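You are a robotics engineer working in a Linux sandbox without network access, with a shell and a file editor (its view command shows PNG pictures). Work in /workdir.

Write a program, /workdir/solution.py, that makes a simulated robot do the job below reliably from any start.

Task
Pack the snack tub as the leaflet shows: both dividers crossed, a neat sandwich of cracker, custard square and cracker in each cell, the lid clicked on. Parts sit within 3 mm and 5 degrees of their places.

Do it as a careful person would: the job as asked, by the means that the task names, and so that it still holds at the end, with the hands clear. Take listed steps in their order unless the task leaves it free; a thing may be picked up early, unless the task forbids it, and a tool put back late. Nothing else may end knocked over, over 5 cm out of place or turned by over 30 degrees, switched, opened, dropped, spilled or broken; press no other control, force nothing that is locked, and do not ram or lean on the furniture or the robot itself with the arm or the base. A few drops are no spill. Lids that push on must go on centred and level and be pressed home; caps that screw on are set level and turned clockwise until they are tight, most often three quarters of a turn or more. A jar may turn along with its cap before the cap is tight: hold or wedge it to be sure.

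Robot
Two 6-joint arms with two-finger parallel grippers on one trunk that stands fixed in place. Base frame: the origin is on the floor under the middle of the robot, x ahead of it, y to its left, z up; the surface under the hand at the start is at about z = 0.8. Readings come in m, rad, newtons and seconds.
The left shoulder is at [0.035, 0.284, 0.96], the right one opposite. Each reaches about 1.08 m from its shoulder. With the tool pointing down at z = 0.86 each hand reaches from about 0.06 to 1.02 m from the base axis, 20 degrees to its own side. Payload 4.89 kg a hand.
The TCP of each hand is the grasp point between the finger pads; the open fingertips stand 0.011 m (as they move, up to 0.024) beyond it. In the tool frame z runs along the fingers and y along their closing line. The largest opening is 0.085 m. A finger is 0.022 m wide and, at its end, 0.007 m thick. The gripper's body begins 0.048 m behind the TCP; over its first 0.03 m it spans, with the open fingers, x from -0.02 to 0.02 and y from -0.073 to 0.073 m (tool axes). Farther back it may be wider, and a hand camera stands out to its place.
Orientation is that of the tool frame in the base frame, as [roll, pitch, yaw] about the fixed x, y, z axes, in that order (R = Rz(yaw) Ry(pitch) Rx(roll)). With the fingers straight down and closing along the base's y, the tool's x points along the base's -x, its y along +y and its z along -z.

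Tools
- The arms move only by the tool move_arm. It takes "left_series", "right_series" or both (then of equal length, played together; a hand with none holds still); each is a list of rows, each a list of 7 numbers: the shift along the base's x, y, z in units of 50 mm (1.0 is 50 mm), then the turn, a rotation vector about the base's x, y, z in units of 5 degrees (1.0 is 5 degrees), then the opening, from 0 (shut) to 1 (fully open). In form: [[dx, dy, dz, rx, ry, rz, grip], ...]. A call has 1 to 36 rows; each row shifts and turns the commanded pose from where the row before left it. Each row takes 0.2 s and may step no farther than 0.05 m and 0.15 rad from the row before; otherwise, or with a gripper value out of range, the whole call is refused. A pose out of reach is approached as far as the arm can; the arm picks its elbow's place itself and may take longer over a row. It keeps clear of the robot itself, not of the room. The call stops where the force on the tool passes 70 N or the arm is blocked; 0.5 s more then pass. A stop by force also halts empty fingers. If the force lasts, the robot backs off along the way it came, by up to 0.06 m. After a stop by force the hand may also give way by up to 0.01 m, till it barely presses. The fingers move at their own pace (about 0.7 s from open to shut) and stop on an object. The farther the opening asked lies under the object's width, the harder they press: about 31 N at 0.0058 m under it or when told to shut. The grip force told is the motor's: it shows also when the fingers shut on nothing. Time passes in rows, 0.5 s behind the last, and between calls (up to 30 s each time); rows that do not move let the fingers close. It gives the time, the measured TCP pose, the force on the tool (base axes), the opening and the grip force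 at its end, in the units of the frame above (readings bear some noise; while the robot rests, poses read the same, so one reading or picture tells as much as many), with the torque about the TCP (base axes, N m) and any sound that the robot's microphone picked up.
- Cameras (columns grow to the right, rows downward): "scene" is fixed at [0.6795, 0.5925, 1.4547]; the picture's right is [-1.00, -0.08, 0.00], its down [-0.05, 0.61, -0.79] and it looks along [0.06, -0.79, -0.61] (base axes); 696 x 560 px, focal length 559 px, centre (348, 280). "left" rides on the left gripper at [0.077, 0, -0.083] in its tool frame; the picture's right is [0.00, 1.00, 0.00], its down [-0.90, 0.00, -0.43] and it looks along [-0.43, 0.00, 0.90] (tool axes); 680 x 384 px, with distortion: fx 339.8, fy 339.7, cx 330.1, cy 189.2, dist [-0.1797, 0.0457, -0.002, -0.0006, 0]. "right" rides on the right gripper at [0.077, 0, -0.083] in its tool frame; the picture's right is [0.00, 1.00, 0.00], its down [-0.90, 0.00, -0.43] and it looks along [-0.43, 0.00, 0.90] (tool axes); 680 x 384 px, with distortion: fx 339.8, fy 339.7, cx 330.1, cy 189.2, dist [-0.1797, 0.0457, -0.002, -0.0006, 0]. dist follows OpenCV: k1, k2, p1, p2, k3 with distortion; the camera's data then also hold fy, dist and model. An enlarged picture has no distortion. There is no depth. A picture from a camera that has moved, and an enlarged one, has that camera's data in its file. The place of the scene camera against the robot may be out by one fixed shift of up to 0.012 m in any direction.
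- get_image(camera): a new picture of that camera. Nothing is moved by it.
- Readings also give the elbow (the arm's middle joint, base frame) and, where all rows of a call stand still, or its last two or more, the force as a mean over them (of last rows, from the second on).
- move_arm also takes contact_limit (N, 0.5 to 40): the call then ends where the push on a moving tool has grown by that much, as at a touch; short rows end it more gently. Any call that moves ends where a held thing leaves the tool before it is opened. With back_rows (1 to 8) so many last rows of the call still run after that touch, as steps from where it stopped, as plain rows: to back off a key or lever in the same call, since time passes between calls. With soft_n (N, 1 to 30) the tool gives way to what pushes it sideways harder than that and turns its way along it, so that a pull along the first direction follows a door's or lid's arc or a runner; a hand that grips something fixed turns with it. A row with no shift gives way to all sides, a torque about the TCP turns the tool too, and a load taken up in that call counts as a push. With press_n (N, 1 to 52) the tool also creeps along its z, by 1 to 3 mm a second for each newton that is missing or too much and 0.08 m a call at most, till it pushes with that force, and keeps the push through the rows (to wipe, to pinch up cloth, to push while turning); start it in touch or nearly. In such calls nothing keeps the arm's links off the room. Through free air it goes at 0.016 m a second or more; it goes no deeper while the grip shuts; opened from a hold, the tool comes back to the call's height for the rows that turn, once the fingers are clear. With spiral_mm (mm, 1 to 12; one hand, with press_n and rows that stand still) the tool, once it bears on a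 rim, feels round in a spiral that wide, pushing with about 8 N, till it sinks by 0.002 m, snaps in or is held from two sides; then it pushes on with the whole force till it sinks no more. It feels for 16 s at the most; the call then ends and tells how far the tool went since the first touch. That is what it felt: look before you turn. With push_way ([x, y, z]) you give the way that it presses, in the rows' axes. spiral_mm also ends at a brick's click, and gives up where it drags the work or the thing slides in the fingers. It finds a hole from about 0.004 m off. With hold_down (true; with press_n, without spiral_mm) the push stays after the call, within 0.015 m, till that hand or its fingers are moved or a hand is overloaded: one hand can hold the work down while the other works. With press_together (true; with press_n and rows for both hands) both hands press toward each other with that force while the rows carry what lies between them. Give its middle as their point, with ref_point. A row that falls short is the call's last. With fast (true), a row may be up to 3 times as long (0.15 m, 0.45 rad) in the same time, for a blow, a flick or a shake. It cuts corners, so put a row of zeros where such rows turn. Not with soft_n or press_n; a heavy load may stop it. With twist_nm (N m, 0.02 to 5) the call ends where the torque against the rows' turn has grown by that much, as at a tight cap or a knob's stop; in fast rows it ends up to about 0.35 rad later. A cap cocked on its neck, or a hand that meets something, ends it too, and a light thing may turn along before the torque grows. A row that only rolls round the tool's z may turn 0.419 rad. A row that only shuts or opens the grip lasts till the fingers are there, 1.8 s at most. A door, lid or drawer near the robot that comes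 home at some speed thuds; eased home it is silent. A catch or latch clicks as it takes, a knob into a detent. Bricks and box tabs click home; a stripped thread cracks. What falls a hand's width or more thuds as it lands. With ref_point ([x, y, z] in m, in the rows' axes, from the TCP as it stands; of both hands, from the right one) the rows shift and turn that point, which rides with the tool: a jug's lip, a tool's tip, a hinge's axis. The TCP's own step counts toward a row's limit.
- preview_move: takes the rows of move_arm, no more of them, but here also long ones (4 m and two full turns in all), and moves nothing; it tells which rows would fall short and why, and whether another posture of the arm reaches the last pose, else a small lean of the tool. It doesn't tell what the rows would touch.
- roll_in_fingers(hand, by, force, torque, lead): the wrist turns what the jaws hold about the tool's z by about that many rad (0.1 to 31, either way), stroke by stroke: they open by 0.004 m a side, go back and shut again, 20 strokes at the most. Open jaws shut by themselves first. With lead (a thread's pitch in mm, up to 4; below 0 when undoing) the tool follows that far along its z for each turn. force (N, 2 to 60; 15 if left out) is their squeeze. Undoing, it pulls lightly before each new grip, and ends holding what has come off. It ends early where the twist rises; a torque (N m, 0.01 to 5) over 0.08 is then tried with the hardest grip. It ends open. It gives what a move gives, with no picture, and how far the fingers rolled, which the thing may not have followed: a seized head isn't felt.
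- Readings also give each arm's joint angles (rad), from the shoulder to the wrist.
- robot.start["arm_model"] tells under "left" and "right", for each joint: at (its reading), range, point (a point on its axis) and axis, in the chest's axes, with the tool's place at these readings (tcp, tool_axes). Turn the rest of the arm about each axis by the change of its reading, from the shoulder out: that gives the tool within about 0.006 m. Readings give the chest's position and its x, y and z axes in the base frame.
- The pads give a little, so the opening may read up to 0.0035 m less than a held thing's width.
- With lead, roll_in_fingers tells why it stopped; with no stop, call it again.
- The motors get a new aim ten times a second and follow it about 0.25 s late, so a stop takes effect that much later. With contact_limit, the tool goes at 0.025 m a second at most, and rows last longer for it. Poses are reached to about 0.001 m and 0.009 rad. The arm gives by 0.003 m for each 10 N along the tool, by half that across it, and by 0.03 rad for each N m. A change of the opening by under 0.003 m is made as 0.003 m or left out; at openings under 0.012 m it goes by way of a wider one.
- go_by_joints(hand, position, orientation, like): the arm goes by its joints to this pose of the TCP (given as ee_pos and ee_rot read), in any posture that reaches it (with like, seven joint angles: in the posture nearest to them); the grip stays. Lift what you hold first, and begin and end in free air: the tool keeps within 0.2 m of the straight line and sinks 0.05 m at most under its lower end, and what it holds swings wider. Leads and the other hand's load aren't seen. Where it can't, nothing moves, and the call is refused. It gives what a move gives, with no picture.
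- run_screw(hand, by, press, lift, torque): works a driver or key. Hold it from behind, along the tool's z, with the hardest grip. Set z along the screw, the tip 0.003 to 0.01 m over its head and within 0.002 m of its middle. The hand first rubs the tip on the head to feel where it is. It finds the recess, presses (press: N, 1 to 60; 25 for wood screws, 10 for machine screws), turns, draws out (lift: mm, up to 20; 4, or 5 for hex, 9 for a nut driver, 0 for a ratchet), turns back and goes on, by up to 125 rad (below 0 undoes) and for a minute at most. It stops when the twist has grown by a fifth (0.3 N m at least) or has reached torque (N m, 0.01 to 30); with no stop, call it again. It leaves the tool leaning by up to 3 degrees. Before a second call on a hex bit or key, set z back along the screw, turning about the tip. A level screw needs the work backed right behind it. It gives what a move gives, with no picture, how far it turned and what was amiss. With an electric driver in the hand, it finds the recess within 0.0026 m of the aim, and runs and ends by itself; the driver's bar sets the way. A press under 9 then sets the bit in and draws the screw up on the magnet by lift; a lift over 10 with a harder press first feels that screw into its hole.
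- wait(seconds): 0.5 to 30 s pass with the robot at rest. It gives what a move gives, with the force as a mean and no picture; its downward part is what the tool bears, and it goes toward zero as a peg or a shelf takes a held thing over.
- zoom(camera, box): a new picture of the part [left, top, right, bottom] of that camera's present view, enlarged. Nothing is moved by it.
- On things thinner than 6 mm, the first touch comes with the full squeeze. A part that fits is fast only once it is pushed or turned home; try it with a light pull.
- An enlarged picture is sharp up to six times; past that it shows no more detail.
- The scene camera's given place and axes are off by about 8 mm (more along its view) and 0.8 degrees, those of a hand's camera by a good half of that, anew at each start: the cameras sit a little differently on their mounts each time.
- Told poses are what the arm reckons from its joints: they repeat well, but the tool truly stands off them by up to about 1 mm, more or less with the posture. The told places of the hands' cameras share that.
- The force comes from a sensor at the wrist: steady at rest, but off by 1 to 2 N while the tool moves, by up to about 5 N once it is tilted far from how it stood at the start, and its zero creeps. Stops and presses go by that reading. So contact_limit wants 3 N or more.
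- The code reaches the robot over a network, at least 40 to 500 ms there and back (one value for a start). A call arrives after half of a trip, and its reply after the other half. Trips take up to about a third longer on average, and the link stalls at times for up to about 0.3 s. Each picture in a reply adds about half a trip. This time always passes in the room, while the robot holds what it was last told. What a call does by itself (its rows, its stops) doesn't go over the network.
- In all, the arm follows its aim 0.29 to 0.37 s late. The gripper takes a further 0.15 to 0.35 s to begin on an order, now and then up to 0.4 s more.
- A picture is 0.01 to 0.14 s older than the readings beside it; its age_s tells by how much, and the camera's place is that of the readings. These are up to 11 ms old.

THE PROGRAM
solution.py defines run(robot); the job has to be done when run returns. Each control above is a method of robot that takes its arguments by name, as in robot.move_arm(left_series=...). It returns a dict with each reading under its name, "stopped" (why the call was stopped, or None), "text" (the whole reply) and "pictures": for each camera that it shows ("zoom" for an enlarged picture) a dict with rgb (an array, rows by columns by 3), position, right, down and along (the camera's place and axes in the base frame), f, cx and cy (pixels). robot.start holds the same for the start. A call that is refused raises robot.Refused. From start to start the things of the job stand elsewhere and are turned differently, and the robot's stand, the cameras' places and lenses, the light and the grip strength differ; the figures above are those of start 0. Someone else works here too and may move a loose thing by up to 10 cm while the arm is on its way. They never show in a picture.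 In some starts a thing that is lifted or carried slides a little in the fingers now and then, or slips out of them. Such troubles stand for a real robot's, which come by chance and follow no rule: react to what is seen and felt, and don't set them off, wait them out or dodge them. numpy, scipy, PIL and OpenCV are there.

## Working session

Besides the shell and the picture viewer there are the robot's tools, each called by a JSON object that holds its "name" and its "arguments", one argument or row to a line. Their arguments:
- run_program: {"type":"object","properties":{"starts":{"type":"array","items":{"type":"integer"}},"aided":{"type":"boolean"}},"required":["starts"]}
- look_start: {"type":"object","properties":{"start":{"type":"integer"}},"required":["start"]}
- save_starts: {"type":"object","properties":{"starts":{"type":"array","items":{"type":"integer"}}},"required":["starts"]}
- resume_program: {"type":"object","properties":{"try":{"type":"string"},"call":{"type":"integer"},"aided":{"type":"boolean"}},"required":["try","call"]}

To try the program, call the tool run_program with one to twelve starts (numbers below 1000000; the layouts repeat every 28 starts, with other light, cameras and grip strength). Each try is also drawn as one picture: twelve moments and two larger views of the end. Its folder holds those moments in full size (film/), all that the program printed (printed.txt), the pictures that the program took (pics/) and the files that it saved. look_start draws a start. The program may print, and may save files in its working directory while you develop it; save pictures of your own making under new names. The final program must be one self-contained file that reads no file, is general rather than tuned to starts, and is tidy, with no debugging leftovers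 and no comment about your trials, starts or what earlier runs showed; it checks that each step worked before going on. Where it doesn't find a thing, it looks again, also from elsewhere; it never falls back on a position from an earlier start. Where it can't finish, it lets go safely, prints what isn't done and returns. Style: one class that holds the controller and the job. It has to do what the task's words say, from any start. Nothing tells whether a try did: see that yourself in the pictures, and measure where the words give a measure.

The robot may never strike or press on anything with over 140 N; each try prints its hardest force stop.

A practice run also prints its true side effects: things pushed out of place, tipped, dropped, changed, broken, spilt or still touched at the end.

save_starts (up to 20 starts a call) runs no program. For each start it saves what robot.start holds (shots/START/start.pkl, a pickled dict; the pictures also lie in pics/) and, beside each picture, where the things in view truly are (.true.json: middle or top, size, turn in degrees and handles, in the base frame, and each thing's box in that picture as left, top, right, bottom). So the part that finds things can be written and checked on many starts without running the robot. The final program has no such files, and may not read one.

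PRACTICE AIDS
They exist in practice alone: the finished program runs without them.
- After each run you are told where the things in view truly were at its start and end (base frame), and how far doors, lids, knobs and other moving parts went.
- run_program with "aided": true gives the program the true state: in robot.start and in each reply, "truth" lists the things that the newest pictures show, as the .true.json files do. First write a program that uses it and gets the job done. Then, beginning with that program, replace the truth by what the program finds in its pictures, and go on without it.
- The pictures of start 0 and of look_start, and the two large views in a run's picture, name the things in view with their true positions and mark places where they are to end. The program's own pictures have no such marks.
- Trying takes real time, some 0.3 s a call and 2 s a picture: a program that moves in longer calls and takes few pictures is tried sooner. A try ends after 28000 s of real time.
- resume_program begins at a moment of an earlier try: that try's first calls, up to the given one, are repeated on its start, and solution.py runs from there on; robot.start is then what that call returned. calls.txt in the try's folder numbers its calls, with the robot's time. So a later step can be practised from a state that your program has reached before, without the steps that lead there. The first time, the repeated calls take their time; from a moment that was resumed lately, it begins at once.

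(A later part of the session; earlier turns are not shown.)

```bash
cd /workdir; sed -n 240,555p src/e_job.py
```

```text
        count, labels, stats, _ = cv2.connectedComponentsWithStats(cv2.dilate(blue, np.ones((15, 15))))
        if count > 1:
            largest = labels == 1 + stats[1:, cv2.CC_STAT_AREA].argmax()
            box_round(BOARD, grid[largest & (blue > 0)][:, :2])
        racked = [pose for pose in self.known[CRACKER.name] if abs(pose[2, 3] - CRACKER.top + 0.003) < 0.007]
        if len(racked) > 6 and not self.fixture(RACK):
            box_round(RACK, np.concatenate([footprint(CRACKER, pose) for pose in racked]))
        dividers = [footprint(kind, pose) for kind in (LONG, SHORT) for pose in self.known[kind.name]]
        if dividers and not self.fixture(STAND):
            box_round(STAND, np.concatenate(dividers))

    def packed_poses(self, kind):
        return [self.tub @ place for other, place in self.packed if other is kind]

    def count_left(self, kind):
        return kind.count - len(self.packed_poses(kind))

    def notice(self, views, kind, low, high):
        """Renews the list of loose parts of one kind from what the views show of an area."""
        def is_packed(pose):
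            return any(gap(pose, at) < 0.015 and pose[2, 3] < at[2, 3] + 0.0025 for at in self.packed_poses(kind))

        def should_show(pose):
            inside = (pose[:2, 3] > low + 0.01).all() and (pose[:2, 3] < high - 0.01).all()
            return inside and any(in_sight(view, kind, pose) > 0.9 for view in views)

        left = self.count_left(kind)
        last = self.tub if kind is TUB and self.known[TUB.name] else None
        found = [pose for pose in detect(views, kind, low, high, last)
                 if pose[0, 3] < self.farthest and (kind.period > 90.0 or not is_packed(pose))][:left]
        unseen = [pose for pose in self.known[kind.name]
                  if (kind is TUB or not should_show(pose)) and all(gap(pose, other) > 0.04 for other in found)]
        if found and last is not None:
            found = [min(turns_of(found[0], 180), key=lambda pose: abs(wrap(yaw_of(pose) - yaw_of(last))))]
        self.known[kind.name] = (found + unseen)[:left]
        return found

    def locate(self, hand, kind, guess):
        """Measures the part nearest to a guessed pose from close views; looks farther if need be."""
        near = 0.19 if kind.size[0] < 0.1 else 0.24
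        for distance in (near, near, 0.33, near):
            target = guess[:3, 3]
            views = self.look_round(hand, target, distance)
            if kind.thin:
                for view in views:
                    hide_part(view, TUB, self.tub, 4)
            found = self.notice(views, kind, target[:2] - 0.13, target[:2] + 0.13)
            pose = min(found, key=lambda pose: gap(pose, guess), default=None)
            there = pose is not None and gap(pose, guess) < 0.03
            if kind is not TUB and not kind.thin and not (there and fit_pose(views, kind, pose, freedom()).support > 0.85):
                views += self.look_round(hand, target, near + 0.05, slanted=True)
                fallen = self.find_fallen(views, kind, guess, pose if there else None)
                if fallen is not None:
                    return fallen, views
            if there and distance == near:
                if kind is TUB:
                    self.tub_views = views
                return pose, views
            guess = guess if pose is None else pose
        raise LookupError(f"no {kind.name} is where one was seen")

    def find_fallen(self, views, kind, guess, doubtful):
        """The pose of a part that lies aslant near the guess, if it fits better than a doubtful one."""
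        others = [pose for pose in self.known[kind.name] if pose is not doubtful and pose is not guess]
        uppermost = [self.tub @ place for other, place in self.packed[2:][-len(CELLS):] if other is kind]
        fit = search_fallen(views, kind, guess[:3, 3], self.solids(kind, guess), others + uppermost)
        print("  fallen?", kind.name, fit and (fit.pose[:3, 3].round(4), round(tilt_of(fit.pose)), round(fit.support, 2)))
        least = 0.6 if doubtful is None else max(fit_loose(views, kind, doubtful).support, 0.6)
        if not fit or fit.support < least or fit.pose[0, 3] > self.farthest:
            return None
        self.known[kind.name] = ([fit.pose] + others)[:self.count_left(kind)]
        return fit.pose

    @property
    def tub(self):
        if not self.known[TUB.name]:
            raise LookupError("the tub is not in sight")
        return self.known[TUB.name][0]

    def track_tub(self, hand, view):
        """Checks the tub in a view and finds it anew if it was moved. True if it stayed."""
        fit = fit_pose([view], TUB, self.tub, freedom(0.001, 0.001, yaw=0.01))
        if fit.support > 0.6 and gap(fit.pose, self.tub) < 0.0015:
            self.known[TUB.name] = [fit_pose(self.tub_views + [view], TUB, self.tub, LEVEL).pose]
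            return True
        self.locate(hand, TUB, self.tub)
        return False

    def obstacles(self, kind, pose):
        """All that stands on the table, except the part at that pose."""
        loose = [(other, at) for other in PARTS for at in self.known[other.name] if other is not kind or gap(at, pose) > 0.01]
        return loose + list(self.fixtures.values())

    def solids(self, kind, pose):
        """The table and the boxes that make up the obstacles near a part."""
        boxes = [(other, at) for other, at in self.obstacles(kind, pose) if other is not TUB and other is not RACK]
        boxes += [(other, self.tub @ place) for other, place in WALLS * (kind is not TUB) + self.packed]
        boxes += [(SLAT, rack @ pose_of([x, 0, 0])) for rack in self.fixture(RACK) for x in SLAT_PLACES]
        return [TABLE] + [(other, at) for other, at in boxes if gap(at, pose) < 0.15 + other.size[0] / 2 + kind.size[0] / 2]

    # ------------------------------------------------------------ handling

    def choose_grasp(self, hand, kind, pose, goal, rough=False):
        """The best grasp that reaches both the part and its goal, with the part's turn for it."""
        solids = self.solids(kind, pose)
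        beside = [(other, at) for other, at in solids if top_of(other, at) > pose[2, 3] - kind.size[2] / 2 + 0.003]
        least, choice = np.inf, None
        for hold in sorted(grasps(kind, rough), key=lambda hold: hold.cost):
            if hold.cost > least:
                break
            ends = [end @ hold.tool for end in turns_of(goal, 180) if reaches(hand, self.hover(kind, end) @ hold.tool)]
            if not ends or rough and min(clearance(end, hold.ready, self.solids(kind, goal)) for end in ends) < -0.001:
                continue
            for start in turns_of(pose, kind.period):
                tool = start @ hold.tool
                if not reaches(hand, shifted(tool, 0.012 * UP)) or tilt_of(tool) > STEEPEST_TOOL:
                    continue
                if min(clearance(tool, opening, solids) for opening in (hold.ready, hold.width)) < -0.0005:
                    continue
                cost = hold.cost + min(abs(tool_yaw(end) - tool_yaw(tool)) for end in ends) / 200
                cost += 600 * max(0.005 - clearance(tool, hold.ready, beside), 0.0) + max(tilt_of(tool) - 20, 0) / 10
                cost += 2 * sum((abs(twist_between(tool, failed)) < [0.004] * 3 + [0.12] * 3).all() for failed in self.failed_grasps)
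                if kind.thin:
                    cost += 0.6 * (tool[:2, 0] @ (self.tub - pose)[:2, 3] < 0)
                if cost < least:
                    least, choice = cost, (start, hold)
        return choice

    def hover(self, kind, goal):
        """Where a part waits over its goal: clear of the rim if that goal is in the tub."""
        if kind is not TUB and flat_gap(kind, goal, TUB, self.tub) < 0:
            return over_rim(kind, goal)
        return shifted(goal, 0.008 * UP)

    def grip(self, hand, kind, hold):
        """Closes on a part. Soft food is closed on from near by, and no harder than it takes to hold it."""
        for squeeze in hold.squeezes:
            if kind is CUSTARD:
                self.set_opening(hand, squeeze + 0.0032)
            width = self.set_opening(hand, squeeze)
            if self.reply[hand + "_gripper_force"] > 1.4:
                break
        if abs(width - hold.width + 0.001) > 0.004 or not self.holds(hand):
            raise LookupError(f"the fingers closed to {width * 1000:.0f} mm on the {kind.name}")

    def pick(self, hand, kind, views, pose, hold):
        """Takes a measured part, checking on the way down that it is still there."""
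        arm = self.hands[hand]
        arm.opening = hold.ready
        self.failed_grasps.append(pose @ hold.tool)
        self.stray = self.stray if kind is TUB else pose
        for height in (0.035, 0.006 + kind.size[2] / 2 if kind.period == 90.0 else 0.020):
            tool = pose @ hold.tool @ pose_of([0, 0, -height])
            if height > 0.03:
                self.travel(hand, tool, max(TRAVEL_Z, top_of(kind, pose) + 0.045))
            else:
                self.move(hand, tool, step=0.005, contact_limit=4)
            view = self.look(hand)
            if fit_pose([view], kind, pose, freedom(0.003, 0.003, yaw=0.03)).support < 0.55:
                raise LookupError(f"the {kind.name} has moved")
            views = views + [view]
            pose = (fit_pose(views, kind, pose, LEVEL) if kind.thin or kind is TUB else fit_loose(views, kind, pose)).pose
        tool = pose @ hold.tool
        self.move(hand, tool @ pose_of([0, 0, -height]))
        if not self.glide(hand, tool, step=0.003, contact_limit=5) and (inverse(self.tool(hand)) @ tool)[2, 3] > 0.0035:
            raise LookupError(f"the fingers met something on their way to the {kind.name}")
        self.grip(hand, kind, hold)
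        centred = inverse(hold.tool)
        centred[[0, 2], 3] = (inverse(self.tool(hand)) @ pose)[[0, 2], 3]
        arm.load = SimpleNamespace(kind=kind, pose=centred, hold=hold, origin=pose)
        if kind is not TUB:
            self.known[kind.name] = [other for other in self.known[kind.name] if gap(other, pose) > 0.02]
        self.move(hand, shifted(self.tool(hand), (0.006 if kind is TUB else 0.014) * UP), step=0.005)
        if not self.holds(hand):
            raise LookupError(f"the {kind.name} slipped out of the fingers")
        self.failed_grasps.pop()
        self.look(hand)

    def tool_for(self, hand, goal):
        """The tool pose that sets the held part at the goal, or at its half turn if that is handier."""
        load, yaw = self.hands[hand].load, tool_yaw(self.tool(hand))
        tools = [end @ inverse(load.pose) for end in turns_of(goal, 180)]
        rise = self.hover(load.kind, goal)[:3, 3] - goal[:3, 3]

        def cost(tool):
            excess = max(span(hand, tool[:3, 3] + rise, tool[:3, :3]) - LONGEST_SPAN, 0.0)
            return abs(tool_yaw(tool) - yaw) + 1e5 * excess + 1e4 * (abs(tool_yaw(tool)) > WIDEST_YAW + 5)

        return min(tools, key=cost)

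    def carry(self, hand, goal):
        """Brings the held part over its goal, no higher than what is in its way asks."""
        load = self.hands[hand].load
        kind = load.kind
        end = shifted(self.tool_for(hand, goal), (self.hover(kind, goal) - goal)[:3, 3])
        legs = [shifted(end, shift) for shift in way_in(kind, self.tool(hand) @ load.pose, goal, self.tub)]
        for leg in legs + [end]:
            tool = self.tool(hand)
            start, swing = tool @ load.pose, tool_yaw(leg) - tool_yaw(tool)
            way = [flat_pose(*(start + share * (leg @ load.pose - start))[:3, 3], yaw_of(start) + share * swing)
                   for share in np.linspace(0, 1, 12)]
            tops = [top_of(other, at) for other, at in self.obstacles(kind, start)
                    if any(flat_gap(kind, pose, other, at) < (0.004 if kind is TUB else 0.03) for pose in way)]
            margin = 0.006 if kind is TUB else 0.021 if kind.thin else 0.012
            height = max(tops + [TABLE_Z]) + margin + tool[2, 3] - underside(kind, start)
            if leg is not end or kind.thin:
                leg = shifted(leg, (max(height, tool[2, 3]) - leg[2, 3]) * UP)
            self.travel(hand, leg, height, step=0.025)

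    def line_up(self, hand, place):
        """Holds the part over its place in the tub till a view shows the two in line."""
        load = self.hands[hand].load
        for attempt in range(8):
            view = self.look(hand)
            if not self.track_tub(hand, view):
                self.carry(hand, self.tub @ place)
                continue
            if load.kind.thin:
                load.pose = load.pose @ pose_of([end_offset(view, load.kind, self.tool(hand) @ load.pose), 0, 0])
            goal = self.tub @ place
            tool = shifted(self.tool_for(hand, goal), (self.hover(load.kind, goal) - goal)[:3, 3])
            miss = abs(twist_between(self.tool(hand), tool) / RESOLUTION)
            if np.delete(miss, 2).max() < 0.6 + 0.1 * attempt and miss[2] < 2:
                return
            self.move(hand, tool, step=0.005)
        raise LookupError(f"the {load.kind.name} doesn't come into line with the tub")

    def height_over(self, hand, goal):
        return (self.tool(hand) @ self.hands[hand].load.pose - goal)[2, 3]

    def feel(self, hand, depth=0.0):
        """Goes down that far and rests; gives the upward force and the pitching torque at the wrist."""
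        if not self.play(hand, [np.array([0, 0, -depth, 0, 0, 0])] + [np.zeros(6)] * 4):
            raise LookupError("the arm was stopped: " + str(self.reply["stopped"]))
        axes = self.tool(hand)[:3, :3]
        force, torque = self.reply[hand + "_wrist_force"] @ axes, self.reply[hand + "_torque"] @ axes
        return np.array([self.reply[hand + "_mean force"][2], torque[1] + WRIST_SENSOR * force[0]])

    def sink(self, hand, depth, force_limit=TOUCH_FORCE, torque_limit=np.inf):
        """Feels its way down by millimetres, that far at most. Once the held part comes to bear,
        it stops and gives the rise in force and torque; else it gives None."""
        free = [self.feel(hand), self.feel(hand)]
        for _ in range(round(depth / RESOLUTION[2])):
            for down in (RESOLUTION[2], 0.0):
                felt = self.feel(hand, down)
                force, torque = felt - np.median(free, 0)
                if force < force_limit and abs(torque) < torque_limit:
                    free.append(felt)
                    break
            else:
                return force, torque
        return None

    def work_in(self, hand, goal, low_enough):
        """Lowers the held part toward its goal; True if it got low enough. Where it catches, it is
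        lifted a little and set over. The torque tells which end of a divider has caught."""
        load = self.hands[hand].load
        half, thin = load.kind.size[0] / 2, load.kind.thin
        goal = self.tool_for(hand, goal) @ load.pose
        aim, misses, nudges = np.zeros(3), {1: [], -1: []}, iter(np.diff([(0, 0, 0)] + NUDGES, axis=0))
        for _ in NUDGES:
            depth = self.height_over(hand, goal) - low_enough + (0.002 if thin else 0.009)
            bearing = self.sink(hand, depth, torque_limit=TOUCH_TORQUE if thin else np.inf)
            height = self.height_over(hand, goal)
            if bearing is None or height < low_enough:
                return True
            force, torque = bearing
            ends = (1, -1) if abs(torque) < 0.03 * force else (-1,) if torque > 0 else (1,)
            print("  caught at", round(height, 4), round(force, 1), round(torque, 3), (aim * 1e3).round(1))
            if thin and abs(height - RIB_HEIGHT) < 0.004:
                for end in ends:
                    misses[end].append(apply(inverse(goal) @ self.tool(hand) @ load.pose, [end * half, 0, 0])[1])
                    aim[end] = next_offset(misses[end])
            elif thin and height > RIB_HEIGHT and len(ends) == 1:
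                aim[0] -= 0.0005 * ends[0]
            else:
                aim += next(nudges)
            aside = flat_pose(aim[0], (aim[1] + aim[-1]) / 2, height + 0.003, np.degrees((aim[1] - aim[-1]) / (2 * half)))
            lifted = shifted(self.tool(hand), 0.003 * UP)
            self.move(hand, lifted, lifted, goal @ aside @ inverse(load.pose), step=0.001)
        return False

    def let_go(self, hand, opening):
        """Opens the fingers, and notes where the part that they held was last."""
        arm = self.hands[hand]
        if arm.load and arm.load.kind is not TUB:
            x, y, z = (self.tool(hand) @ arm.load.pose)[:3, 3]
            self.stray = flat_pose(x, y, min(z, TABLE_Z + 0.02), 0)
        arm.load = None
        self.set_opening(hand, opening)

    def release(self, hand):
        """Lets go and lifts the fingers straight out."""
        arm = self.hands[hand]
        self.let_go(hand, arm.load.hold.release)
        tool = self.tool(hand)
        self.move(hand, shifted(tool, 0.012 * UP), step=0.004)
        self.move(hand, shifted(tool, max(TRAVEL_Z - tool[2, 3], 0.03) * UP), step=0.012)

    def set_down(self, hand, goal):
        """Puts the held part on the table, the rack or the stand."""
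        kind = self.hands[hand].load.kind
        self.carry(hand, goal)
        self.look(hand)
        if kind.thin:
            self.work_in(hand, goal, 0.004)
        self.glide(hand, self.tool_for(hand, goal), step=0.002, contact_limit=4)
        self.release(hand)
        self.known[kind.name] = [goal] + self.known[kind.name][:kind.count - 1]

    def drag(self, hand, twist, depth):
        """Keeps the fingertips pressed lightly on a part, that far down at most, and takes it along."""
        count = int(np.ceil(np.max(abs(twist) / RESOLUTION / [1, 1, 1, 1, 1, 3])))
        free, lowest = self.feel(hand)[0], self.tool(hand)[2, 3] - depth
        for _ in range(count + 1):
            while self.feel(hand)[0] - free < TOUCH_FORCE and self.tool(hand)[2, 3] > lowest:
```

```bash
cd /workdir; cat src/a_geometry.py src/b_views.py src/d_plan.py
```

```text
"""Packs a snack tub: crossed dividers, four cracker sandwiches and the lid."""
from contextlib import suppress
from types import SimpleNamespace

import cv2
import numpy as np
from scipy.optimize import least_squares
from scipy.spatial.transform import Rotation

UP = np.array([0.0, 0.0, 1.0])
FINGERS_DOWN = np.diag([-1.0, 1.0, -1.0])
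MAX_OPENING = 0.085
TABLE_Z = 0.8
RESOLUTION = np.array([0.001] * 3 + [np.radians(0.5)] * 3)


# ---------------------------------------------------------------- poses

def pose_of(position, rotation=None):
    pose = np.eye(4)
    pose[:3, 3] = position
    if rotation is not None:
        pose[:3, :3] = rotation
    return pose


def turn(axis, degrees):
    return Rotation.from_euler(axis, degrees, degrees=True).as_matrix()


def flat_pose(x, y, z, yaw):
    return pose_of([x, y, z], turn("z", yaw))


def small_move(twist):
    """The pose made of a shift and a rotation vector."""
    return pose_of(twist[:3], Rotation.from_rotvec(twist[3:]).as_matrix())


def twist_between(start, goal):
    """The shift and the rotation vector, in base axes, that lead from one pose to the other."""
    return np.concatenate([(goal - start)[:3, 3], Rotation.from_matrix(goal[:3, :3] @ start[:3, :3].T).as_rotvec()])


def twisted(pose, twist):
    return pose_of(pose[:3, 3] + twist[:3], small_move(twist)[:3, :3] @ pose[:3, :3])


def shifted(pose, shift):
    moved = pose.copy()
    moved[:3, 3] += shift
    return moved


def apply(pose, points):
    return np.asarray(points) @ pose[:3, :3].T + pose[:3, 3]


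def inverse(pose):
    return pose_of(-pose[:3, :3].T @ pose[:3, 3], pose[:3, :3].T)


def yaw_of(pose):
    return np.degrees(np.arctan2(pose[1, 0], pose[0, 0]))


def tilt_of(pose):
    return np.degrees(np.arccos(np.clip(abs(pose[2, 2]), 0.0, 1.0)))


def wrap(angle, period=360.0):
    return (angle + period / 2) % period - period / 2


def gap(a, b):
    """Distance of two poses in the table's plane."""
    return np.linalg.norm(a[:2, 3] - b[:2, 3])


def tool_rotation(yaw, lean=0.0, roll=0.0):
    """Fingers down; at yaw 0 they close along y and a lean points them ahead."""
    return turn("z", yaw) @ FINGERS_DOWN @ turn("y", -lean) @ turn("x", roll)


def tool_yaw(pose):
    return np.degrees(np.arctan2(-pose[0, 1], pose[1, 1]))


def tip_length(opening):
    """How far the fingertips stand beyond the TCP: they swing on a parallel linkage."""
    return np.sqrt(0.0575 ** 2 - (opening / 2 - 0.0055) ** 2) - 0.033


def box_corners(low, high):
    return np.array([[x, y, z] for x in (low[0], high[0]) for y in (low[1], high[1])
                     for z in (low[2], high[2])])


# ---------------------------------------------------------------- pictures

def make_view(picture, correction=np.eye(4), rise=0.0):
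    """A picture with its lens and its camera's pose, corrected for the camera's seat."""
    axes = np.column_stack([picture["right"], picture["down"], picture["along"]])
    told = pose_of(np.add(picture["position"], rise * UP), Rotation.from_matrix(axes).as_matrix())
    lens = np.array([[picture["f"], 0, picture["cx"]],
                     [0, picture.get("fy", picture["f"]), picture["cy"]], [0, 0, 1.0]])
    rgb = np.asarray(picture["rgb"], np.float32)
    return SimpleNamespace(rgb=rgb, told=told, pose=told @ correction, lens=lens,
                           dist=np.array(picture.get("dist", np.zeros(5)), float),
                           clear=np.ones(rgb.shape[:2], np.float32), cues={}, screens=[],
                           light=float(np.percentile(rgb[::8, ::8, 1], 65)) + 10)


def project(view, points):
    local = apply(inverse(view.pose), points)
    depth = np.maximum(local[..., 2], 1e-3)
    x, y = np.clip(local[..., 0] / depth, -4, 4), np.clip(local[..., 1] / depth, -4, 4)
    k1, k2, p1, p2, k3 = view.dist
    r2 = x * x + y * y
    radial = 1 + r2 * (k1 + r2 * (k2 + r2 * k3))
    u = x * radial + 2 * p1 * x * y + p2 * (r2 + 2 * x * x)
    v = y * radial + p1 * (r2 + 2 * y * y) + 2 * p2 * x * y
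    return np.stack([u * view.lens[0, 0] + view.lens[0, 2], v * view.lens[1, 1] + view.lens[1, 2]], -1)


def sample(image, pixels):
    """Bilinear samples at an array of rows of pixels; zero outside the picture."""
    pixels = np.asarray(pixels, np.float32)
    return cv2.remap(image, pixels[..., 0], pixels[..., 1], cv2.INTER_LINEAR,
                     borderMode=cv2.BORDER_CONSTANT, borderValue=0)


def is_behind(view, points, boxes):
    """Whether any of the boxes (kind and pose) stands between the camera and each point."""
    behind = np.zeros(points.shape[:-1], bool)
    for kind, pose in boxes:
        eye = apply(inverse(pose), view.pose[:3, 3])
        ways = apply(inverse(pose), points) - eye + 1e-12
        low, high = ((side * (kind.size / 2 + 0.0005) - eye) / ways for side in (-1, 1))
        enters, leaves = np.minimum(low, high).max(-1), np.maximum(low, high).min(-1)
        behind |= (enters < leaves) & (enters < 0.99) & (leaves > 0)
    return behind


def plane_grid(low, high, step, z):
    """Points of a level plane: rows run along x, columns along y."""
    x, y = np.meshgrid(np.arange(low[0], high[0], step), np.arange(low[1], high[1], step), indexing="ij")
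    return np.stack([x, y, np.full_like(x, z)], -1)


def silhouette_mask(view, corners, margin):
    """The pixels that a convex body covers, grown by a margin in pixels."""
    share = np.linspace(0, 1, 5)[:, None, None, None]
    points = (corners[:, None] * share + corners[None] * (1 - share)).reshape(-1, 3)
    points = points[apply(inverse(view.pose), points)[:, 2] > 0.01]
    mask = np.zeros(view.clear.shape, np.uint8)
    if len(points) >= 3:
        hull = cv2.convexHull(np.clip(project(view, points), -3000, 3000).round().astype(np.int32))
        cv2.fillConvexPoly(mask, hull, 1)
        if margin > 0:
            cv2.polylines(mask, [hull], True, 1, 2 * int(margin))
    return mask > 0


def finger_boxes(opening):
    """Boxes (low and high corner, tool frame) that hold one finger and its links."""
    face, tip = opening / 2, tip_length(opening)
    return [((-0.011, face, tip - 0.038), (0.011, face + 0.0075, tip)),
            ((-0.008, face, tip - 0.038), (0.008, face + 0.0135, tip - 0.008)),
            ((-0.0195, face, tip - 0.080), (0.0195, face + 0.013, tip - 0.040)),
            ((-0.010, face, tip - 0.085), (0.010, face + 0.032, tip - 0.045))]


def hide_fingers(view, tool, opening, margin):
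    for low, high in finger_boxes(opening):
        for side in (1, -1):
            corners = apply(tool, box_corners(low, high) * [1, side, 1])
            view.clear[silhouette_mask(view, corners, margin)] = 0
    view.clear[:2] = view.clear[-14:] = view.clear[:, :2] = view.clear[:, -2:] = 0


# ---------------------------------------------------------------- camera seat

def track_texture(views, middle):
    """Rays (camera axes) to the same spots of texture in several views, NaN where unseen."""
    step = 0.0007
    grid = plane_grid(middle[:2] - 0.2, middle[:2] + 0.2, step, middle[2])
    flats, masks = [], []
    for view in views:
        pixels = project(view, grid)
        grey = np.log(sample(view.rgb.mean(2), pixels) + 8)
        detail = cv2.GaussianBlur(grey, (0, 0), 1.0) - cv2.GaussianBlur(grey, (0, 0), 7.0)
        flats.append((128 + 120 * np.tanh(detail * 7)).astype(np.uint8))
        masks.append(cv2.erode((sample(view.clear, pixels) > 0.99).astype(np.uint8), np.ones((25, 25))))
    spots = cv2.goodFeaturesToTrack(flats[0], 700, 0.02, 8, mask=masks[0], blockSize=7)
    if spots is None:
        return np.zeros((0, len(views), 3))
    rays = np.full((len(spots), len(views), 3), np.nan)
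    options = dict(winSize=(21, 21), maxLevel=3, criteria=(3, 40, 0.005))
    for k, view in enumerate(views):
        there, found, _ = cv2.calcOpticalFlowPyrLK(flats[0], flats[k], spots, None, **options)
        back, returned, _ = cv2.calcOpticalFlowPyrLK(flats[k], flats[0], there, None, **options)
        good = (found & returned).ravel().astype(bool) & (np.linalg.norm(back - spots, axis=2).ravel() < 0.4)
        good &= sample(masks[k], there).ravel() > 0
        points = grid[0, 0] + np.column_stack([there[:, 0, 1], there[:, 0, 0], np.zeros(len(there))]) * step
        local = apply(inverse(view.pose), points[good])
        rays[good, k] = local / np.linalg.norm(local, axis=1, keepdims=True)
    return rays[np.isfinite(rays[..., 0]).sum(1) >= 4]


def intersect_rays(poses, rays):
    """The point nearest to each bundle of rays, and how far each ray misses it."""
    seen = np.isfinite(rays[..., :1])
    ways = np.einsum("kij,nkj->nki", poses[:, :3, :3], np.nan_to_num(rays))
    across = (np.eye(3) - ways[..., None] * ways[..., None, :]) * seen[..., None]
    origins = poses[:, :3, 3]
    points = np.linalg.solve(across.sum(1), np.einsum("nkij,kj->ni", across, origins)[..., None])[..., 0]
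    return points, np.einsum("nkij,nkj->nki", across, points[:, None] - origins)


def solve_seat(views, middle):
    """How the camera sits against its told pose, so that all views agree; None if unsure."""
    told = np.array([view.told for view in views])
    twist = np.zeros(6)
    for _ in range(2):
        rays = track_texture(views, middle)
        for limit in (0.0015, 0.0007, None):
            if len(rays) < 25:
                return None
            twist = least_squares(lambda t: intersect_rays(told @ small_move(t), rays)[1].ravel() * 1e3,
                                  twist, loss="soft_l1", f_scale=0.2, x_scale=1e-3).x
            points, misses = intersect_rays(told @ small_move(twist), rays)
            if limit:
                rays = rays[np.linalg.norm(misses, axis=2).max(1) < limit]
        for view in views:
            view.pose = view.told @ small_move(twist)
    return SimpleNamespace(seat=small_move(twist), points=points)


# ---------------------------------------------------------------- reach

ARM_BASE = {"right": np.array([0.06, -0.42, 0.96]), "left": np.array([0.06, 0.42, 0.96])}
LONGEST_SPAN = 0.808
WIDEST_YAW = 128.0
CAMERA = pose_of([0.077, 0.0, -0.083], turn("y", -25.486) @ turn("z", 90))


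def span(hand, positions, rotation):
    """How far upper arm and forearm must span for the tool to stand at each position."""
    along = rotation[:, 2]
    wrist = np.asarray(positions) - 0.242 * along - ARM_BASE[hand]
    aside = np.arcsin(0.134 / np.hypot(wrist[..., 0], wrist[..., 1])) * (1 if hand == "right" else -1)
    heading = np.arctan2(wrist[..., 1], wrist[..., 0]) - aside
    ahead = np.stack([np.cos(heading), np.sin(heading), 0 * heading], -1)
    link = np.cross(along, np.cross(UP, ahead))
    wrist = wrist - 0.1 * link / np.linalg.norm(link, axis=-1, keepdims=True)
    return np.hypot((wrist * ahead).sum(-1), wrist[..., 2])


def reaches(hand, tool):
    return abs(tool_yaw(tool)) < WIDEST_YAW and span(hand, tool[:3, 3], tool[:3, :3]) <= LONGEST_SPAN


def drawn_in(hand, tool):
    """The pose, moved toward the arm's base as far as it is out of reach."""
    inward = (ARM_BASE[hand] - tool[:3, 3]) * [1, 1, 0]
    while (excess := span(hand, tool[:3, 3], tool[:3, :3]) - LONGEST_SPAN - 0.002) > 0:
        tool = shifted(tool, inward / np.linalg.norm(inward) * (excess + 0.0002))
    return tool


def viewpoint(target, yaw, lean, distance, roll=0.0):
    """The tool pose whose camera looks at the target from that distance."""
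    camera = pose_of(target, tool_rotation(yaw, lean, roll) @ CAMERA[:3, :3])
    return camera @ pose_of([0, 0, -distance]) @ inverse(CAMERA)


# ---------------------------------------------------------------- places and grasps

RIM_Z = TABLE_Z + TUB.size[2]
TUB_FLOOR, TUB_WALL, RIB_HEIGHT = 0.0036, 0.003, 0.022
FINGER_DEPTH = 0.0384
LEANS = (0.0, 5.0, 10.0, 15.0, 20.0)
ROUGH_LEANS = (30.0, -10.0, -20.0, -30.0, -40.0, -50.0, -60.0)
HANDLE = np.array([0.071, 0.014, 0.016])
RACK = part("rack", (0.340, 0.135, 0.014))
SLAT = part("slat", (0.038, RACK.size[1], RACK.size[2]))
SLAT_PLACES = (-0.135, -0.045, 0.045, 0.135)
TABLE = part("table", (4.0, 4.0, 0.1)), pose_of([0, 0, TABLE_Z - 0.05])
HAND_BOXES = [((-0.020, 0, -0.078), (0.020, 0.073, -0.048)), ((-0.045, 0, -0.250), (0.045, 0.060, -0.078)),
              ((0.030, 0, -0.120), (0.100, 0.025, -0.068))]
WALLS = [(part("wall", (TUB.size[axis], TUB_WALL, TUB.size[2])),
          flat_pose(0, 0, 0, 90 * axis) @ pose_of([0, side * (TUB.size[1 - axis] - TUB_WALL) / 2, 0]))
         for axis in (0, 1) for side in (1, -1)]
WALLS += [(part("floor", (*TUB.size[:2], TUB_FLOOR)), pose_of([0, 0, (TUB_FLOOR - TUB.size[2]) / 2]))]


def place_in_tub(kind, x, y, over_floor, yaw):
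    """A part's place in the tub's frame. The fingers close along the place's y."""
    return flat_pose(x, y, TUB_FLOOR + over_floor + (kind.size[2] - TUB.size[2]) / 2, yaw)


CELLS = [(x, y) for y in (0.036, -0.036) for x in (-0.0485, 0.0485)]
LAYERS = [(CRACKER, 0.0), (CUSTARD, CRACKER.size[2]), (CRACKER, CRACKER.size[2] + CUSTARD.size[2])]
STEPS = [(LONG, place_in_tub(LONG, 0, 0, 0, 0)), (SHORT, place_in_tub(SHORT, 0, 0, 0, 90))]
STEPS += [(kind, place_in_tub(kind, x, y, height, 90)) for kind, height in LAYERS for x, y in CELLS]
STEPS += [(LID, place_in_tub(LID, 0, 0, 0.034, 0))]


def is_at(kind, pose, goal, share=1.0):
    """Whether a part sits at its goal, within that share of the tolerance."""
    off = inverse(goal) @ pose
    return gap(pose, goal) < 0.0025 * share and abs(wrap(yaw_of(off), kind.period)) < 4 * share \
        and -0.0045 < off[2, 3] < 0.0025 and tilt_of(off) < 4


def grasp(tips, yaw, lean, width, ready, squeezes, release, cost=0.0):
    """tool: the tool's pose in the part's frame; then the openings before, in and after the grip."""
    tool = pose_of(tips, tool_rotation(yaw, lean)) @ pose_of([0, 0, -tip_length(width)])
    return SimpleNamespace(tool=tool, width=width, ready=ready, squeezes=squeezes, release=release,
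                           cost=cost + abs(lean) / 10)


def grasps(kind, rough=False):
    """The ways to hold a part; its symmetric turns come on top. Rough ones only serve to move it aside."""
    half = kind.size / 2
    for lean in LEANS + ROUGH_LEANS * rough:
        corner = 0.011 * np.sin(np.radians(abs(lean)))
        if kind is CRACKER or kind is CUSTARD:
            width = kind.size[1]
            squeezes = (0.0575,) if kind is CRACKER else np.arange(0.0554, 0.051, -0.0005)
            heights = [(0.0003 + corner / 2, 0.0), (0.0008 + corner, 0.6)] if kind is CRACKER else [(0.002 + corner, 0.0)]
            for height, dear in heights + [(half[2] - corner, 1.0), (2 * half[2] - 0.0035, 3.0)] * rough:
                for along in (0.0,) + (0.01, -0.01, 0.02, -0.02) * rough:
                    for room, cost in ((0.0085, 0.0), (0.0045, 0.5)):
                        yield grasp([along, 0, height - half[2]], 0, lean, width, width + room, squeezes,
                                    width + 0.003, cost + dear + 100 * abs(along))
        elif kind is LID:
            yield grasp([0, 0, corner + 0.002 + half[2]], 90, lean, HANDLE[0], MAX_OPENING, (0.0,), 0.080)
        elif kind.thin:
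            # Held off its middle, so that the camera sees the near end and the fingers miss the crossing.
            yield grasp([-0.030 if kind is LONG else -0.020, 0, 0.001], 0, lean, kind.size[1], 0.022, (0.0,), 0.016)
        else:
            for yaw, wall in ((0, half[1] - TUB_WALL / 2), (90, half[0] - TUB_WALL / 2)):
                for side in (1, -1):
                    for along in (0.0, 0.035, -0.035):
                        tips = turn("z", yaw) @ [along, side * wall, half[2] - 0.016]
                        yield grasp(tips, yaw, lean, TUB_WALL, 0.022, (0.0,), 0.018, 20 * abs(along) + yaw / 300)


def turns_of(pose, period):
    return [pose @ flat_pose(0, 0, 0, angle) for angle in np.arange(0, 360, period)]


def underside(kind, pose):
    return apply(pose, box_corners(-kind.size / 2, kind.size / 2))[:, 2].min()


def top_of(kind, pose):
    return 2 * pose[2, 3] - underside(kind, pose) + HANDLE[2] * (kind is LID)


def over_rim(kind, pose):
    """The part's pose just clear of the tub's rim."""
    return shifted(pose, UP * max(RIM_Z + 0.005 - underside(kind, pose), 0.0))


def way_in(kind, start, goal, tub):
    """Shifts from the goal to the waypoints by which food comes to its cell, square over a long wall."""
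    (x, y), (goal_x, goal_y) = (apply(inverse(tub), pose[:3, 3])[:2] for pose in (start, goal))
    if kind.period > 90.0 or flat_gap(kind, goal, TUB, tub) > 0 or flat_gap(kind, start, TUB, tub) < 0:
        return []
    side = np.sign(y if abs(y) > 0.04 else apply(inverse(tub), ARM_BASE["right"])[1]) * (TUB.size[1] / 2 + 0.05)
    spots = [(x, side)] * bool(y / side < 1) + [(goal_x, side)]
    return [tub[:3, :2] @ [a - goal_x, b - goal_y] for a, b in spots]


def next_offset(misses):
    """The likeliest sideways offset of a groove, given the offsets at which it was missed."""
    offsets = np.linspace(-0.004, 0.004, 81)
    belief = np.exp(-0.5 * (offsets / 0.0013) ** 2)
    for miss in misses:
        belief *= 1 - 0.9 * np.exp(-0.5 * ((offsets - miss) / 0.0007) ** 4)
    return offsets[belief.argmax()]


def clearance(tool, opening, solids):
    """The least gap between the hand and any of the solids; below zero where they overlap."""
    if not solids:
        return np.inf
    boxes = np.array(finger_boxes(opening) + HAND_BOXES)
    boxes = np.concatenate([boxes, boxes * [1, -1, 1]])
    poses = np.array([inverse(tool) @ pose for _, pose in solids])
    theirs = poses[:, :3, :3].swapaxes(1, 2)
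    ours = np.broadcast_to(np.eye(3), theirs.shape)
    axes = np.concatenate([ours, theirs, np.cross(ours[:, :, None], theirs[:, None]).reshape(-1, 9, 3)], 1) + 1e-12
    axes = (axes / np.linalg.norm(axes, axis=2, keepdims=True)).swapaxes(1, 2)
    reach = abs(boxes[:, 1] - boxes[:, 0]) @ abs(axes) + np.array([[kind.size] for kind, _ in solids]) @ abs(theirs @ axes)
    return (abs((boxes.mean(1) - poses[:, None, :3, 3]) @ axes) - reach / 2).max(2).min()


def rim_points(kind, pose, margin=0.0):
    """Points all round a part's outline, at the height of its middle."""
    corners = footprint(kind, pose, margin)
    points = np.linspace(corners, np.roll(corners, 1, 0), 12).reshape(-1, 2)
    return np.column_stack([points, np.full(len(points), pose[2, 3])])


def flat_gap(kind, pose, other_kind, other):
    """The gap between two parts as seen from above; below zero where they overlap."""
    a, b = flat_pose(*pose[:2, 3], 0, yaw_of(pose)), flat_pose(*other[:2, 3], 0, yaw_of(other))
    return min(distance_to(other_kind, b, rim_points(kind, a)).min(), distance_to(kind, a, rim_points(other_kind, b)).min())


def packing_effort(hand, tub, shifts):
    """For the tub moved by each shift, how much the tool must lean to get to all its places."""
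    needs = []
    for kind, place in STEPS[:6] + STEPS[-1:]:
        need = np.full(len(shifts), np.inf)
        for goal in turns_of(over_rim(kind, tub @ place), 180):
            for hold in grasps(kind):
                tool = goal @ hold.tool
                if abs(tool_yaw(tool)) < WIDEST_YAW - 8:
                    within = span(hand, tool[:3, 3] + shifts, tool[:3, :3]) < LONGEST_SPAN - 0.006
                    need[within] = np.minimum(need[within], hold.cost)
        needs.append(need)
    return np.max(needs, 0) + np.mean(needs, 0)
```

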